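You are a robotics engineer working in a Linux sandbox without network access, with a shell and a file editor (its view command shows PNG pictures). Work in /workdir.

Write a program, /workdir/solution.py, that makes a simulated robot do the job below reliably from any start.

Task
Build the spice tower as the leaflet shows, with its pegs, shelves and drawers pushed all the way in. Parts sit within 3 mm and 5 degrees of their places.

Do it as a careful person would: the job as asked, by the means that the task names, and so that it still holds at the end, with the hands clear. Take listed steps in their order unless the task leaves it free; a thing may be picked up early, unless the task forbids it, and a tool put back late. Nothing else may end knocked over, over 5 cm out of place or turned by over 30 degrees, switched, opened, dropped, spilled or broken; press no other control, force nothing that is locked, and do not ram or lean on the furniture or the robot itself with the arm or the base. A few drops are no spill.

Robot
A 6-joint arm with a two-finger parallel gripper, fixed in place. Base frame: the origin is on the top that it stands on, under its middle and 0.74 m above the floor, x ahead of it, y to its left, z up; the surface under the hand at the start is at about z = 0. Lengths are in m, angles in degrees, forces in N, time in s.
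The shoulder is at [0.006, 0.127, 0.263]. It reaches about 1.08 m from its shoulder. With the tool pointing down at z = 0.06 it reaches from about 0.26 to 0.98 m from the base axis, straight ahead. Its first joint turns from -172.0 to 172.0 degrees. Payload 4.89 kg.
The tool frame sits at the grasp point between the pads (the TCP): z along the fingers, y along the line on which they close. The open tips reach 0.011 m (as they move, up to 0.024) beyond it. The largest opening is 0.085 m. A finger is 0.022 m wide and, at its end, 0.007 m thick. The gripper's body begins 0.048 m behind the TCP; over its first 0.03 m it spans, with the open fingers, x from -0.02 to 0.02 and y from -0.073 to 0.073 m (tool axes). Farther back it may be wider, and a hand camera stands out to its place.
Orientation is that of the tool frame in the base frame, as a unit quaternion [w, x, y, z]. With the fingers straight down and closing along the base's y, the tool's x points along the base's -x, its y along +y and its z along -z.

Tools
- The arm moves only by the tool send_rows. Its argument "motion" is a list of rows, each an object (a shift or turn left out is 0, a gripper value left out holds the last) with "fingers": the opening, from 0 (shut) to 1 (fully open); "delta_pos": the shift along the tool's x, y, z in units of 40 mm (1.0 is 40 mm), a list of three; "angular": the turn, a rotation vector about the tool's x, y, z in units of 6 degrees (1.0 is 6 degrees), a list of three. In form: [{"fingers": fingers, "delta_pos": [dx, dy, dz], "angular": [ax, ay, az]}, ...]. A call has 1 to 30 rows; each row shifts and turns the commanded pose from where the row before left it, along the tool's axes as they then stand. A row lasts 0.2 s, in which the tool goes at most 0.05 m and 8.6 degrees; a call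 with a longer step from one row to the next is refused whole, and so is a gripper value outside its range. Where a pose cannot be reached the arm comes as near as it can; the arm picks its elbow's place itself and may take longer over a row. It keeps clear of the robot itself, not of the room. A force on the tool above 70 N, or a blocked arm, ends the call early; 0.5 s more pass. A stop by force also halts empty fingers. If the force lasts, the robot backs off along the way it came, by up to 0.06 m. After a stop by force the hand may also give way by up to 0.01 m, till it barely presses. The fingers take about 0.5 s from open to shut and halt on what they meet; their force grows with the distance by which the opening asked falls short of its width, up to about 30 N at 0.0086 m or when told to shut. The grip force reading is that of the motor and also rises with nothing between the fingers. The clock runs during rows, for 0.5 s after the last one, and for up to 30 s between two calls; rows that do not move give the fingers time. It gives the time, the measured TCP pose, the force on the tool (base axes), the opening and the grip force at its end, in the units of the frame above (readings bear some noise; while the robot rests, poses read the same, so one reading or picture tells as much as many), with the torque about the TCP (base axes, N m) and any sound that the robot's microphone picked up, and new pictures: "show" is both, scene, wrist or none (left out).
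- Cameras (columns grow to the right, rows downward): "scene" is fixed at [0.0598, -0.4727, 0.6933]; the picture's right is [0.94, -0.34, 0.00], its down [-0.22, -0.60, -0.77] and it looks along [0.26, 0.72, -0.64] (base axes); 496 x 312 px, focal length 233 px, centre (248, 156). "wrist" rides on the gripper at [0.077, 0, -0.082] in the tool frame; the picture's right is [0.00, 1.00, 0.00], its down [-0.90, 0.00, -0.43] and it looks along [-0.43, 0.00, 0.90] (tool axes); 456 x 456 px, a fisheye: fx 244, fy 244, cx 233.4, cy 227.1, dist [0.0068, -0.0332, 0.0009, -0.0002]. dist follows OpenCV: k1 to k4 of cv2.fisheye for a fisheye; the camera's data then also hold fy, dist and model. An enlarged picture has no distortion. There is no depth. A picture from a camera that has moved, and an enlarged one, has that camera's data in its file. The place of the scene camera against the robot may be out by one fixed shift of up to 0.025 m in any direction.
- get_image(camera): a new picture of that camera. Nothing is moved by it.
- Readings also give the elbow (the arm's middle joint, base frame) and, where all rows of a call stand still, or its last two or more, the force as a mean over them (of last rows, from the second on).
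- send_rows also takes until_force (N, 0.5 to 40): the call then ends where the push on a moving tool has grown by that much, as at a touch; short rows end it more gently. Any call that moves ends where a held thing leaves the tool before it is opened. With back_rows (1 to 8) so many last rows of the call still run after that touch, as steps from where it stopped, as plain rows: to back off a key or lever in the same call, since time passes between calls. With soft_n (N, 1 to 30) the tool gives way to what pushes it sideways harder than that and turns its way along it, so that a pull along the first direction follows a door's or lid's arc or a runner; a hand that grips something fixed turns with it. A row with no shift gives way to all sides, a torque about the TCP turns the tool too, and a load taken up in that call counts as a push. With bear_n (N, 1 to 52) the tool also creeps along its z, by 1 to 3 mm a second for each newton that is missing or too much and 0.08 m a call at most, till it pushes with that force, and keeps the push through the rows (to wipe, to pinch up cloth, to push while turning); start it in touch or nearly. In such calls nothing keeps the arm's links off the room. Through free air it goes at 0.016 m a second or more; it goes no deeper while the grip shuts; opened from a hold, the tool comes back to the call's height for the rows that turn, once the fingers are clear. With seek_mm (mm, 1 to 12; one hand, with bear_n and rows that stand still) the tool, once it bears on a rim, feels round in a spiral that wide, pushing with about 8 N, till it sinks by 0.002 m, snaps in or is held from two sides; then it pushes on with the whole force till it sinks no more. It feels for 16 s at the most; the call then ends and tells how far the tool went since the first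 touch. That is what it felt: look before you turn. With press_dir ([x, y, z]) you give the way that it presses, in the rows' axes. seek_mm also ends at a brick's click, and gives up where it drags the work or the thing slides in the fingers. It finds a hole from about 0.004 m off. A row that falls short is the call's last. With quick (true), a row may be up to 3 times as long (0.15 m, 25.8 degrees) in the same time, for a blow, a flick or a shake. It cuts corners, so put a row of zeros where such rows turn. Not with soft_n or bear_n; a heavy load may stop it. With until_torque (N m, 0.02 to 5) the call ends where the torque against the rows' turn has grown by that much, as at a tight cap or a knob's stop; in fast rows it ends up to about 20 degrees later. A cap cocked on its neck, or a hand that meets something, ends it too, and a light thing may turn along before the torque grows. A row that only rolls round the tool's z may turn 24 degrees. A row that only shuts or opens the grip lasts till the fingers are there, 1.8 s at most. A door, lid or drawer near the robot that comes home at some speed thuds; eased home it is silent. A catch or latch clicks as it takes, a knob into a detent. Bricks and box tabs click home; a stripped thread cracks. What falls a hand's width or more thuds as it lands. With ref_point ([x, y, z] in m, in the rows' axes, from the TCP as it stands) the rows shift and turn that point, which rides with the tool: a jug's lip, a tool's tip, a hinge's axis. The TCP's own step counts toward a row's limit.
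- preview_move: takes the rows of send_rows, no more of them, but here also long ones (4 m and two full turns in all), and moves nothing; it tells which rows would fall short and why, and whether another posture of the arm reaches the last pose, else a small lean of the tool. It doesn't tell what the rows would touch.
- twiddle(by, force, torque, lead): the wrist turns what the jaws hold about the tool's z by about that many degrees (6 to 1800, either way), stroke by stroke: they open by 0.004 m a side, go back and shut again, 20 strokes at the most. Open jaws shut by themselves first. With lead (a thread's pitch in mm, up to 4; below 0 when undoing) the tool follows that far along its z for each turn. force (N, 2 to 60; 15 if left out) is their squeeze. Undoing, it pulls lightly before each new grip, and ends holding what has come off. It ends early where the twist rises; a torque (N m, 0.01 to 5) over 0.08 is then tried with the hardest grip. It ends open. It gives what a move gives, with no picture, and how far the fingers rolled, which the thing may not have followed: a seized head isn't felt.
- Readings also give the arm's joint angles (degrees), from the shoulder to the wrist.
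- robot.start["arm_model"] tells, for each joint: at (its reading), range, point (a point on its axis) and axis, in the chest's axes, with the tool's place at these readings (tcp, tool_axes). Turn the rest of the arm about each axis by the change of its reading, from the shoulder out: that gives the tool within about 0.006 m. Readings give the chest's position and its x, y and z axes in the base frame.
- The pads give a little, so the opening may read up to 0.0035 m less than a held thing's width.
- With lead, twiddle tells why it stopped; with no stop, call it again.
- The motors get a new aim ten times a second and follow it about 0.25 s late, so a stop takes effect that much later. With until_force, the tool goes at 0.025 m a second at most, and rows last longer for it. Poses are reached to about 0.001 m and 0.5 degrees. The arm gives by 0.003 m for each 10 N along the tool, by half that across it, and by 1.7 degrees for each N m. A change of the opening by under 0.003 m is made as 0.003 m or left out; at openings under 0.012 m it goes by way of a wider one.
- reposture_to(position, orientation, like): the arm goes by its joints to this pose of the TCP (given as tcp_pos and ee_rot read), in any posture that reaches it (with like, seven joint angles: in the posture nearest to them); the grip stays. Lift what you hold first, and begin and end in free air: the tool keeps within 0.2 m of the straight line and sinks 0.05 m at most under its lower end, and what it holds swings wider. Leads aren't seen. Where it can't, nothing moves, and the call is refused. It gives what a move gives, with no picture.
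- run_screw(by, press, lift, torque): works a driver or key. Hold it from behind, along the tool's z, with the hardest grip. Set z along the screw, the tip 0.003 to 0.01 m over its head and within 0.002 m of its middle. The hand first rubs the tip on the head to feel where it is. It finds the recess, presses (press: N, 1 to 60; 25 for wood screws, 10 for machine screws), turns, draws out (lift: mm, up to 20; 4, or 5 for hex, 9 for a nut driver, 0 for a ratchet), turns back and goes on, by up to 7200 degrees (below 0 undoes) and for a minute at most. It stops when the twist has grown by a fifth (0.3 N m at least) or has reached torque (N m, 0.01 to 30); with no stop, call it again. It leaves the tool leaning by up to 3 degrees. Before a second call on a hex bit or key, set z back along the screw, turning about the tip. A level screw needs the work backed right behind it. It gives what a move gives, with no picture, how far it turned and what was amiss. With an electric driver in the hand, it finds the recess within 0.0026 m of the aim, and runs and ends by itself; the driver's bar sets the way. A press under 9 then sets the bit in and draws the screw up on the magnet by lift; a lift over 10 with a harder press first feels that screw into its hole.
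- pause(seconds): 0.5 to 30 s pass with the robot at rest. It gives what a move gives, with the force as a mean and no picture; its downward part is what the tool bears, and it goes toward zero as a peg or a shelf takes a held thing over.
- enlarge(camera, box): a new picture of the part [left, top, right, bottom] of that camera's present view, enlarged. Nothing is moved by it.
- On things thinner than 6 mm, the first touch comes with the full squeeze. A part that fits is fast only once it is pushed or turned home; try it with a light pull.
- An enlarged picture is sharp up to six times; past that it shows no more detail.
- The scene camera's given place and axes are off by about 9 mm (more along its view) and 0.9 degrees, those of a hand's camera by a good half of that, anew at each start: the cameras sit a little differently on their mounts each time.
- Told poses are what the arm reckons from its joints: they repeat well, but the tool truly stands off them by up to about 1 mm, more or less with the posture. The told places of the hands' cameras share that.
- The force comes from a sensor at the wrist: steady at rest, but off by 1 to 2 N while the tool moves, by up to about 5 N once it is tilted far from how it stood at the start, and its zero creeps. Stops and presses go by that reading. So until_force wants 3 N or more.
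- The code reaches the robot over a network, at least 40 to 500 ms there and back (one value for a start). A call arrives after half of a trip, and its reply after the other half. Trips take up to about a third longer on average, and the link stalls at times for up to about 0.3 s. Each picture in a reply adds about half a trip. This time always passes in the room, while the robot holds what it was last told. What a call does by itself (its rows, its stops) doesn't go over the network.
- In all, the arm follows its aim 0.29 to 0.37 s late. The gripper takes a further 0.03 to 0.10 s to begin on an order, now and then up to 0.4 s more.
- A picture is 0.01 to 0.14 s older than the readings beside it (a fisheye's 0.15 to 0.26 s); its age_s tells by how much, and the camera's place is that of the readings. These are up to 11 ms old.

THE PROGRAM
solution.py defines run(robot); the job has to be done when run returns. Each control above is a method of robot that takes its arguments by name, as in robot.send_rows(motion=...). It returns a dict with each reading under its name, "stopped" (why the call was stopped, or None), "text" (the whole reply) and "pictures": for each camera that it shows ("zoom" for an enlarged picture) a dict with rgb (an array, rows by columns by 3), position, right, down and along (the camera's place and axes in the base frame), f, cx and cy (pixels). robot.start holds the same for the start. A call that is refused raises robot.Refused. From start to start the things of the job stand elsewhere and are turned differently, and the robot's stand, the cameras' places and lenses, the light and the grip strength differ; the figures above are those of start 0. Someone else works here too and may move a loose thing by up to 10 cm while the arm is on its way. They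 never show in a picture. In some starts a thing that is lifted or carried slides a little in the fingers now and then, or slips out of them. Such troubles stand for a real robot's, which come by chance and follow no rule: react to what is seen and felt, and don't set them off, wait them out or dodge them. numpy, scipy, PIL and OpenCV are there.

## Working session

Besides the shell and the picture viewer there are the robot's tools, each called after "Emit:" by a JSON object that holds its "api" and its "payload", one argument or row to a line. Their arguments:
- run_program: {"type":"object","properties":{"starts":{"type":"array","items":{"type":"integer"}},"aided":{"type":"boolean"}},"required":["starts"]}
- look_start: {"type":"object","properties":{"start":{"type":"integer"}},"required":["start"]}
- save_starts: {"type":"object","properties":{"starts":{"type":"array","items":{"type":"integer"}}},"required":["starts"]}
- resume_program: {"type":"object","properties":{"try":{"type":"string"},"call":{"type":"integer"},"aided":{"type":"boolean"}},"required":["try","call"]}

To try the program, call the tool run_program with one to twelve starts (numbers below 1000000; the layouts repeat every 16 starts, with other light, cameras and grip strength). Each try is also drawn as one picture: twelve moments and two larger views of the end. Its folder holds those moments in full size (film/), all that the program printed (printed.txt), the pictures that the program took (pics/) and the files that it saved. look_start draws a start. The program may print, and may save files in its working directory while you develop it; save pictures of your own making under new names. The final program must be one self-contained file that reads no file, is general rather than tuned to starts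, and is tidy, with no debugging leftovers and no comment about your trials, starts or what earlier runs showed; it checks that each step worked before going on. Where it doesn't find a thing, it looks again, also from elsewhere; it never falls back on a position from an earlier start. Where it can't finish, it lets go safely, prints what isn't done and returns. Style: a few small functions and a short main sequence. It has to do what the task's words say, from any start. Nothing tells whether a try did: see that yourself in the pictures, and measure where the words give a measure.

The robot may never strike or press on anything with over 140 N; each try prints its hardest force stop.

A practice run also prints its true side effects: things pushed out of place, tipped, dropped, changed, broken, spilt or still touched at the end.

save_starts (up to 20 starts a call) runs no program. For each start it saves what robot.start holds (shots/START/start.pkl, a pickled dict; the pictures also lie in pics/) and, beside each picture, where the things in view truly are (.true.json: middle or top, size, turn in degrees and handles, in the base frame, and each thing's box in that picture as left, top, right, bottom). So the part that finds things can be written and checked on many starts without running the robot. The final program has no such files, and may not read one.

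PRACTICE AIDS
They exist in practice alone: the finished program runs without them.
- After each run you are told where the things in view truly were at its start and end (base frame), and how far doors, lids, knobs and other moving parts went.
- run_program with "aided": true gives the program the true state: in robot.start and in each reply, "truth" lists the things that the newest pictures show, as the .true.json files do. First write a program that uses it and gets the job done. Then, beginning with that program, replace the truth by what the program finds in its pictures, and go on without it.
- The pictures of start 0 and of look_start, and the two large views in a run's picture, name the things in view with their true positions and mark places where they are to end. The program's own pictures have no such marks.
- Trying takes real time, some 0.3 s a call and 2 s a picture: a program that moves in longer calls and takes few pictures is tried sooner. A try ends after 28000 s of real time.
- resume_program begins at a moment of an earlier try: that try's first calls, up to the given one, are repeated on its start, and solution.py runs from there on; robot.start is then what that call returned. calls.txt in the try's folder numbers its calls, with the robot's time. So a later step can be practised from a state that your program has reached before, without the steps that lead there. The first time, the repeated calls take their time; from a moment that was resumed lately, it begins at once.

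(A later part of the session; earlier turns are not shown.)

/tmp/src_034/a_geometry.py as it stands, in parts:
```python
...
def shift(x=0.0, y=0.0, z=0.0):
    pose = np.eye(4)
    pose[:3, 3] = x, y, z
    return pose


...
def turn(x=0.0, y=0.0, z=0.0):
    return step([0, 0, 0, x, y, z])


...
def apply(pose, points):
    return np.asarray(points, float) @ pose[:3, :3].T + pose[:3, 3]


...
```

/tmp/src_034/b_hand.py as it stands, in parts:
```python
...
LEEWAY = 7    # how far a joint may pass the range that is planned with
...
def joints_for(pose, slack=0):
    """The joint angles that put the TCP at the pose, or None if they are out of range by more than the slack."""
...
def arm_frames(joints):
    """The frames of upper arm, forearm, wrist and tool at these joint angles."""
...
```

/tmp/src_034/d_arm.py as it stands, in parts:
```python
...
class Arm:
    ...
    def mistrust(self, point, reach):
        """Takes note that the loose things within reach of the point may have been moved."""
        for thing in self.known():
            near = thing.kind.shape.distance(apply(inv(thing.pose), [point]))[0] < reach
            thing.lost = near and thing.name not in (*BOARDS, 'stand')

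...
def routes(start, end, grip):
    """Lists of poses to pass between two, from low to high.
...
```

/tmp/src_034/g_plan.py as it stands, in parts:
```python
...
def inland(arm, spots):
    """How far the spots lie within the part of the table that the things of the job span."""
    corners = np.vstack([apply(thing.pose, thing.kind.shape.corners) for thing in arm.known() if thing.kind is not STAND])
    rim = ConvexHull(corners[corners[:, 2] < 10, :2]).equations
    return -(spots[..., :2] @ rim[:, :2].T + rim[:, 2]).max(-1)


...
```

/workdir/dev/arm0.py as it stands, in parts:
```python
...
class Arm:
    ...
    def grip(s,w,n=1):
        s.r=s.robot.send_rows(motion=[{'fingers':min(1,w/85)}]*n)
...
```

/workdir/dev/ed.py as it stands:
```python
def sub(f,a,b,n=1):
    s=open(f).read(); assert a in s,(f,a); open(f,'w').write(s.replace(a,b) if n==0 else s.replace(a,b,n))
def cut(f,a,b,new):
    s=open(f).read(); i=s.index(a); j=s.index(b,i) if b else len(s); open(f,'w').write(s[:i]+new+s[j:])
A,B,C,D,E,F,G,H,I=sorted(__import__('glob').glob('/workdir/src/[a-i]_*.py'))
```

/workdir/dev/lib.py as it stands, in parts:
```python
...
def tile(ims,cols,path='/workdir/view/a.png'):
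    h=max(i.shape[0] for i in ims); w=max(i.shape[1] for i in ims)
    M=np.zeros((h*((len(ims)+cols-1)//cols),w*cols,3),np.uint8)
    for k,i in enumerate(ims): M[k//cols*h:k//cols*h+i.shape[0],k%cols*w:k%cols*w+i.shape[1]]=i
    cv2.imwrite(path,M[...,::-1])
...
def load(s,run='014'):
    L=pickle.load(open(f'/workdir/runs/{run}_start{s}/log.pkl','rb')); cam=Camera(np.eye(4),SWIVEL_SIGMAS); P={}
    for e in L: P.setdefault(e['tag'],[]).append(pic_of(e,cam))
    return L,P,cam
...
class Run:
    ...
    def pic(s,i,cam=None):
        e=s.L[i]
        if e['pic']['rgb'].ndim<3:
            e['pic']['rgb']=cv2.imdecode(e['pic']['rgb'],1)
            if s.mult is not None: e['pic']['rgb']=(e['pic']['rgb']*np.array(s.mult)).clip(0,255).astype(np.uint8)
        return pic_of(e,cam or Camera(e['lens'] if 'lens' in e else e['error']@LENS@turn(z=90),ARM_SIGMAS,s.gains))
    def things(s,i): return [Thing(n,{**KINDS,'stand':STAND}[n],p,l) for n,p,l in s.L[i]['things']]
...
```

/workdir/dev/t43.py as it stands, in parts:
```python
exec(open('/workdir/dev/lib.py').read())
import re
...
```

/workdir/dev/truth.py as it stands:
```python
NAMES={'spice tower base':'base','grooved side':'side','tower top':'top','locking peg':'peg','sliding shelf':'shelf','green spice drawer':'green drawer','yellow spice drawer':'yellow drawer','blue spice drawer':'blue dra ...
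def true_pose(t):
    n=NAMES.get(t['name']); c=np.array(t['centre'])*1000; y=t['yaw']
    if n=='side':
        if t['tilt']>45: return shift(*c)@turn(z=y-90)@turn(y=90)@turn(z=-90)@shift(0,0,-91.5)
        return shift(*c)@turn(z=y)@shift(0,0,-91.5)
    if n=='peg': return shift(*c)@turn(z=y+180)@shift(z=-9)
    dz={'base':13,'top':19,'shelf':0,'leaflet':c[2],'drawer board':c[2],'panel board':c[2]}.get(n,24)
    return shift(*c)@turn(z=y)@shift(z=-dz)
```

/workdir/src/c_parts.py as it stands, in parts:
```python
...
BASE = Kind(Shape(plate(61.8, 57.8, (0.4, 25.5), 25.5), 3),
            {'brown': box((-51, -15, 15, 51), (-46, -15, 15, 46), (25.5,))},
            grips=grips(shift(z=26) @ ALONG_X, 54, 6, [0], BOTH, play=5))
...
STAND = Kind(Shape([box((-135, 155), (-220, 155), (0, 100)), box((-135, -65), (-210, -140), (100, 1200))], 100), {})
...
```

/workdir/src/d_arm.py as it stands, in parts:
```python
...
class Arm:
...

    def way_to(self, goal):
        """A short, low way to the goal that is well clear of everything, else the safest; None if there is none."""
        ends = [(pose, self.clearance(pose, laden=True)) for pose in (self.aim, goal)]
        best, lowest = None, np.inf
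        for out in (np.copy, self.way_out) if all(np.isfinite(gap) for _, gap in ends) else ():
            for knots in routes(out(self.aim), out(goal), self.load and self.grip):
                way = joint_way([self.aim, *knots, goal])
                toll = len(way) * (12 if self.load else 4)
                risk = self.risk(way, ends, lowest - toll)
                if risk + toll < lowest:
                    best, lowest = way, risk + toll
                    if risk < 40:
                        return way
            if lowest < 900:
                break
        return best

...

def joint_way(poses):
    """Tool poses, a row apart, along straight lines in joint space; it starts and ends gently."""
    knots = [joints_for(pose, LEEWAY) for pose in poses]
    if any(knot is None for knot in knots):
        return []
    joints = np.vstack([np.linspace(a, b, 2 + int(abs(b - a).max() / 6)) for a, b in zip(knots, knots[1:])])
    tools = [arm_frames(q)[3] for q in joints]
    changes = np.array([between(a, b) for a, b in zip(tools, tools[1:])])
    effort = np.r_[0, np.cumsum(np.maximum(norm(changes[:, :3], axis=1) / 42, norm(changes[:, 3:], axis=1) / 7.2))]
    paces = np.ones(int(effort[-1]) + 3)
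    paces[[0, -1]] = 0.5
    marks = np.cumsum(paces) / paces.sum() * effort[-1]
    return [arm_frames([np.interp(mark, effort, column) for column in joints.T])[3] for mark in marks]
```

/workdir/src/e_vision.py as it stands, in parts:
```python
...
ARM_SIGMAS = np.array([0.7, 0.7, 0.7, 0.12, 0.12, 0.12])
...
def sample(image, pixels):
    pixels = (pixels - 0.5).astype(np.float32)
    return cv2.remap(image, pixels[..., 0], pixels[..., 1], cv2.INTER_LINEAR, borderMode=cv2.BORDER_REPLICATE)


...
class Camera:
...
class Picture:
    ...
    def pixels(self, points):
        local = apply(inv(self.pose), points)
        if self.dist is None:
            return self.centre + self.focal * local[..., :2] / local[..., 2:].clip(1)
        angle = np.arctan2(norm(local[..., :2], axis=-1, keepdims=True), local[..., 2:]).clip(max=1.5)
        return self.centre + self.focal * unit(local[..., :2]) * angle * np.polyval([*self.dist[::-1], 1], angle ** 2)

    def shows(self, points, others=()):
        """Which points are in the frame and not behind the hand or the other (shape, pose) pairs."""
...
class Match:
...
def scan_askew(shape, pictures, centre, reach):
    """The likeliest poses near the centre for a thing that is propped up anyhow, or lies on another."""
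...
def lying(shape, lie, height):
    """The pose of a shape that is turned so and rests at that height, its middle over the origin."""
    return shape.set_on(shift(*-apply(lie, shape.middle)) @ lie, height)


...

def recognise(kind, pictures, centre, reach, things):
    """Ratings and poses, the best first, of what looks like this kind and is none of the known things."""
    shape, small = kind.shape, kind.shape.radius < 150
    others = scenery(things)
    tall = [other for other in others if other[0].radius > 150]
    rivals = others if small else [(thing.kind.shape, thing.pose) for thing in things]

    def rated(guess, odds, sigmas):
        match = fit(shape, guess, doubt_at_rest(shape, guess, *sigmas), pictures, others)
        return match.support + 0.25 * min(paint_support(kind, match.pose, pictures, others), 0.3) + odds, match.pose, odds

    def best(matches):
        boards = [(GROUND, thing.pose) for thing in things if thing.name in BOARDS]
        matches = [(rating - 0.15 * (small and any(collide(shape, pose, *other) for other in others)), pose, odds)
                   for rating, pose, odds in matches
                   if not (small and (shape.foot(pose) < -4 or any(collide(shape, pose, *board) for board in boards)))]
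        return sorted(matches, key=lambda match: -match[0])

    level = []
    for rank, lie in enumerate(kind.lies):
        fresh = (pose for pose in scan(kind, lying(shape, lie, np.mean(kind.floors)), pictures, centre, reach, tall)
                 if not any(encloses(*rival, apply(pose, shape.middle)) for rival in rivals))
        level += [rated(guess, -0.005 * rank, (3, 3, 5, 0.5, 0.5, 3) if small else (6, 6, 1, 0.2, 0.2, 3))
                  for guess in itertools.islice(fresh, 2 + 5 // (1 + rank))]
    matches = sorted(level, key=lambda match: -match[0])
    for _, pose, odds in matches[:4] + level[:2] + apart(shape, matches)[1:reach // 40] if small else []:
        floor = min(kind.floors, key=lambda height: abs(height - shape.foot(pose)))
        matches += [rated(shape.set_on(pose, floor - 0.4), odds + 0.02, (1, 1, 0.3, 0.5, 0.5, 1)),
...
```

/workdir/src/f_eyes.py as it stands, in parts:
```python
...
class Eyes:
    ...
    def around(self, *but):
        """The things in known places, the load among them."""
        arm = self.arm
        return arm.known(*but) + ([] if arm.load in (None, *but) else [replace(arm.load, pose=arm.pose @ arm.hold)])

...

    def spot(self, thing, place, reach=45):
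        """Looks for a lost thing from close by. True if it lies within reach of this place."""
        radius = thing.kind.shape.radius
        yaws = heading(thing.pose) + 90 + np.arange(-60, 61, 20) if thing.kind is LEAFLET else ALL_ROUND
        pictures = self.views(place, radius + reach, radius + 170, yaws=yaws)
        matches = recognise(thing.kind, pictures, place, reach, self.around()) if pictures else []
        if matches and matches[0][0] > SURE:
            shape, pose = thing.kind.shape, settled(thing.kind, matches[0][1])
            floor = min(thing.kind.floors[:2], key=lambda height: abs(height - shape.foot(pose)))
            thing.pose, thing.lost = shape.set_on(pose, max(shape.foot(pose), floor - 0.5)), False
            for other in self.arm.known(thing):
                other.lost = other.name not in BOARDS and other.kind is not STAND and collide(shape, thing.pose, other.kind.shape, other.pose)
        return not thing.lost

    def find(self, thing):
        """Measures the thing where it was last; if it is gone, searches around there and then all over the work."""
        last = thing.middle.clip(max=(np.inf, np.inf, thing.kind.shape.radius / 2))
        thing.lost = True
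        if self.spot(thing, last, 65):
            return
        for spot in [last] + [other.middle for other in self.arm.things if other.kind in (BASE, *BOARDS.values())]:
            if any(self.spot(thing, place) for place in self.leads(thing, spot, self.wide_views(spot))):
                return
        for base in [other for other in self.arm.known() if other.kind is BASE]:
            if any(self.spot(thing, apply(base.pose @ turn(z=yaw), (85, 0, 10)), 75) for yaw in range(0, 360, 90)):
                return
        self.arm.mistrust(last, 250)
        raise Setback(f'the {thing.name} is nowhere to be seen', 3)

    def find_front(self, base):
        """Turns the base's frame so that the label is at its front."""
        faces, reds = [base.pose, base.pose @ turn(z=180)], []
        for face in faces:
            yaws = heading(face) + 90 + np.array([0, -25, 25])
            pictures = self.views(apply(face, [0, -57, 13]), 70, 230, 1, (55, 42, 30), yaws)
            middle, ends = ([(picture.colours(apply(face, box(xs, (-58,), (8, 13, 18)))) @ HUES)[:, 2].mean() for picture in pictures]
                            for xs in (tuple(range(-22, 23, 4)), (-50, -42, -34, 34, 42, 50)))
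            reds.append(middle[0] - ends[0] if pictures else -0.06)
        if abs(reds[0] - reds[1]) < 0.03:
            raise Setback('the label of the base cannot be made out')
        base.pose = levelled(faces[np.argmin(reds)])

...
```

```bash
cd /workdir; cat > /tmp/e.py <<'EOF'
exec(open('dev/ed.py').read())
sub(E,"def recognise(kind, pictures, centre, reach, things):","def recognise(kind, pictures, centre, reach, things, askew=False):")
sub(E,"""    level = []
    for rank""","""    level = [rated(guess, 0, (6, 6, 8, 10, 10, 10)) for guess in (scan_askew(shape, pictures, centre, reach) if askew else [])
             if all(norm(apply(guess, shape.middle) - thing.middle) > 25 for thing in things if thing.kind.grips)]
    for rank""")
sub(F,"def spot(self, thing, place, reach=45):","def spot(self, thing, place, reach=45, askew=False):")
sub(F,"matches = recognise(thing.kind, pictures, place, reach, self.around()) if pictures else []\n        if matches and","matches = recognise(thing.kind, pictures, place, reach, self.around(), askew) if pictures else []\n        if matches and")
sub(F,"""        self.arm.mistrust(last, 250)
""","""        around = [last] + [last + 105 * turn(z=yaw)[:3, 0] for yaw in range(0, 360, 60)]
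        if thing.name not in ('leaflet', 'tower') and any(self.spot(thing, place, 65, askew=True) for place in around):
            return
        self.arm.mistrust(last, 250)
""")
sub(D,"""    def way_to(self, goal):""","""    def toll(self, way):
        \"\"\"What speaks against a free way: its length, and how far a load could fall from it, above all near the table's edge.\"\"\"
        if not way or not self.load:
            return 4 * len(way)
        shape, poses = self.load.kind.shape, np.array(way) @ self.hold
        exposure = 1 + (1 - inland(self, poses[:, :3] @ np.r_[shape.middle, 1]) / 60).clip(0)
        return 6 * len(way) + exposure @ [shape.foot(pose) / 12 for pose in poses]

    def ways(self, start, end, goal):
        \"\"\"Ways to the goal that pass these two poses, those with the least toll first.\"\"\"
        options = routes(start, end, self.load and self.grip)
        if self.load and not self.grip.swivels:
            centre = next(thing.middle for thing in self.things if thing.kind is BASE)
            options = [*options, *detours(start, end, self.hold, self.load.kind.shape, centre)]
        ways = (joint_way([self.aim, *knots, goal]) for knots in options)
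        return sorted(ways, key=self.toll) if self.load else ways

    def way_to(self, goal):""")
sub(D,"""            for knots in routes(out(self.aim), out(goal), self.load and self.grip):
                way = joint_way([self.aim, *knots, goal])
                toll = len(way) * (12 if self.load else 4)
""","""            for way in self.ways(out(self.aim), out(goal), goal):
                toll = self.toll(way)
""")
sub(D,"if lowest < 900:","if best and lowest - self.toll(best) < 600:")
sub(D,"""def joint_way(poses):""","""def detours(start, end, hold, shape, centre):
    \"\"\"Lists of poses that take a load round the centre near the table, and raise it only at the end.\"\"\"
    first, last = (complex(*(apply(pose @ hold, shape.middle) - centre)[:2]) for pose in (start, end))
    joints, angle, shares = [joints_for(pose, LEEWAY) for pose in (start, end)], np.angle(last / first), np.linspace(0, 1, 9)
    for turning in (shares, 2 * shares, 2 * shares - 1):
        lies = [arm_frames(joints[0] + (joints[1] - joints[0]) * share)[3] @ hold for share in turning.clip(0, 1)]
        for height, radius, sweep in itertools.product((35, 85, 125), (140, 175, 210), (0, angle, angle - 2 * np.pi * np.sign(angle))):
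            track = np.linspace(abs(first), abs(last), 9).clip(radius) * np.exp(1j * (np.angle(first) + sweep * shares))
            knots = [shift(*centre[:2] + (spot.real, spot.imag)) @ lying(shape, lie, height) for spot, lie in zip(track, lies)]
            up, down, foot = height - shape.foot(start @ hold), shape.foot(end @ hold) - height, inv(hold)
            yield [start, shift(z=max(up, 0)) @ start, *knots @ foot, shift(z=max(down, 0)) @ knots[-1] @ foot, shift(z=max(-down, 0)) @ end, end]


def joint_way(poses):""")
EOF
python3 /tmp/e.py; python3 dev/t41.py 034_start76 034_start67 034_start81 034_start82 034_start84 034_start85 034_start86 034_start88 032_start77
```

```text
start76 le6:28/32,-145 ba36:57/60,77 si16:77/116,110 si34:119/127,-61 to43:115/267,48r449(4s) pe14:96/202,105 pe24:112/201,-28r119 sh26:232/299,66 sh41:78/80,206(4s) sh41:121/134,69r305 gr25:203/274,66r342 ye26:217/273,-38r463 bl25:280/412,51r442(5s) le6:28/30,-148
start67 pe20:111/139,124 ye17:75/85,-29 si27:95/133,143 si17:80/122,121 to17:204/266,21 pe51:168/202,52r107(4s) pe25:133/201,153 sh41:115/124,160(4s) sh40:86/133,71 gr32:35/35,50 gr12:74/85,50 ye43:82/86,-18 bl39:68/143,80
start81 pe23:35/35,103 si16:76/115,138 si38:83/95,29 to42:112/270,28 pe15:212/280,71 pe9:131/200,49r102 sh44:121/128,149(3s) sh43:86/134,-68 gr44:82/89,61 ye51:222/272,-26 bl45:88/142,61
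start82 ba19:56/60,166 pe9:66/85,203 si21:82/85,143 si35:84/89,24 to19:150/266,28 pe22:109/204,210r437 pe40:68/203,54 sh21:83/85,-21 sh22:211/258,82r157 gr32:81/85,68(3s) gr25:79/85,-68 ye10:35/35,-21 ye23:212/275,98 bl16:120/143,-0
start84 ba24:57/60,121 pe22:35/35,74 si20:82/85,125 si36:120/136,87r64 to37:121/266,20 pe31:101/202,-64r63(3s) pe9:122/199,5 sh23:83/85,-62 sh25:244/300,85 gr30:81/85,50(3s) gr28:113/126,40 ye13:35/35,-38 ye27:119/126,99 bl23:121/143,-47
start85 le6:28/31,-160 ba16:55/60,118 si16:77/116,125 si34:119/127,-20 to23:137/265,69 pe35:99/202,138 pe9:122/201,12 sh23:83/85,-49 sh25:244/300,90 gr26:206/276,76 ye25:34/36,5 ye22:83/85,-134 bl24:225/273,70 le6:29/32,-162
start86 pe26:113/125,137 si20:82/85,124 si37:120/128,-9 to19:149/266,25 pe19:111/201,31 pe14:113/200,7r79 sh23:83/85,-62 sh22:213/260,47 gr28:35/35,48 gr26:113/126,47r113 ye27:211/270,-45 bl42:35/36,51r106 bl33:89/142,61
start88 le7:29/33,-162 si17:124/189,125 si32:83/87,-29 to25:139/265,61r220 pe17:114/202,67 pe6:35/35,72 pe22:35/36,73 pe56:127/201,-32r91(3s) sh23:83/85,-57 sh25:244/300,108 gr26:206/276,61r263 ye28:35/35,-6 ye34:35/35,66 ye44:220/295,25 ye30:81/85,47r150 bl22:121/144,-40r121 le7:30/35,-165
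start77 si21:82/85,135 si37:120/130,-3 to29:133/275,19 pe30:132/202,82(3s) pe35:72/203,8 sh23:199/253,71r139 sh16:76/80,206 sh16:121/134,108 gr26:205/276,72 ye28:209/267,-20 bl23:224/273,80
base [23.75 56.37 59.68  1.56]
drawer [ 28.21 122.79 153.8    2.32]
leaflet [ 6.33 28.58 32.21  0.62]
peg [ 23.32 102.93 167.83   2.  ]
shelf [ 28.15 140.47 167.23   2.42]
side [ 26.33  94.6  113.78   1.84]
top [ 28.22 140.14 267.28   2.33]
```

View /workdir/view/a.png

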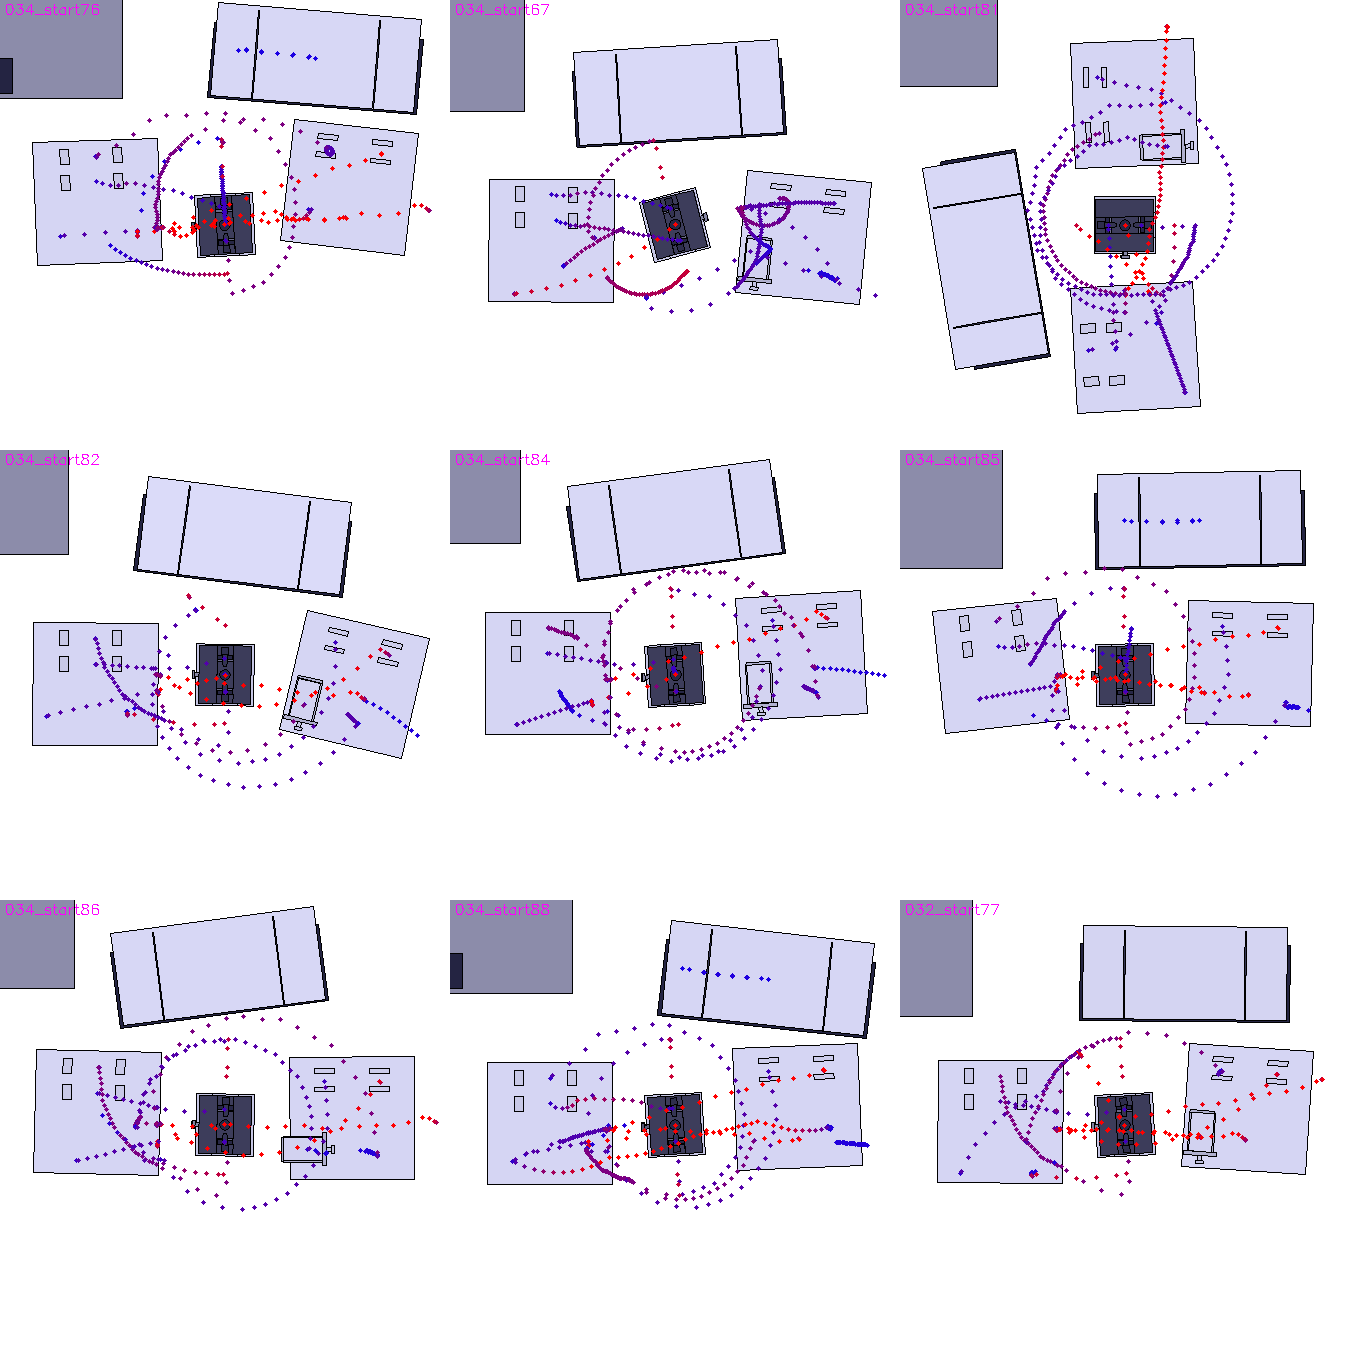

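```bash
cd /workdir; cat > dev/t44.py <<'EOF'
"overhead mosaics of the survey pictures with the hull of the things"
exec(open('/workdir/dev/lib.py').read())
runs={}
for d in sorted(glob.glob('/workdir/runs/0[23]*_start*/log.pkl')):
    r=d.split('/')[3]
    if r[:3] in('024','028','031','032','034'): runs[int(r.split('start')[1])%16]=r
ims=[]
for l in range(16):
    R=Run(runs[l]); k=next(i for i,e in enumerate(R.L) if e['tag']=='find_front'); cam=Camera(R.L[k]['lens'],ARM_SIGMAS,R.gains)
    P=[R.pic(i,cam) for i in range(6)]; T=R.things(k); c=[t for t in T if t.name=='base'][0].middle
    n=340; v,u=np.mgrid[:n,:n]; pts=np.dstack([c[0]+(u-n/2)*4,c[1]-(v-n/2)*4,0*u])
    S=np.array([np.where(p.shows(pts.reshape(-1,3)).reshape(n,n,1),sample(np.float32(p.rgb),p.pixels(pts)),np.nan) for p in P])
    im=np.uint8(np.nan_to_num(np.nanmedian(S,axis=0)))
    C=np.vstack([apply(t.pose,t.kind.shape.corners) for t in T if t.kind is not STAND]); C=C[C[:,2]<10,:2]
    f=lambda p:np.int32((p-c[:2])*(1,-1)/4+n/2)
    cv2.polylines(im,[cv2.convexHull(f(C))],True,(255,0,0),1); cv2.putText(im,str(l),(4,14),0,.5,(255,0,255),1); ims.append(im)
tile(ims,4)
EOF
python3 dev/t44.py 2>&1 | grep -v -i warn | tail -3
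```

```text
  im=np.uint8(np.nan_to_num(np.nanmedian(S,axis=0)))
```

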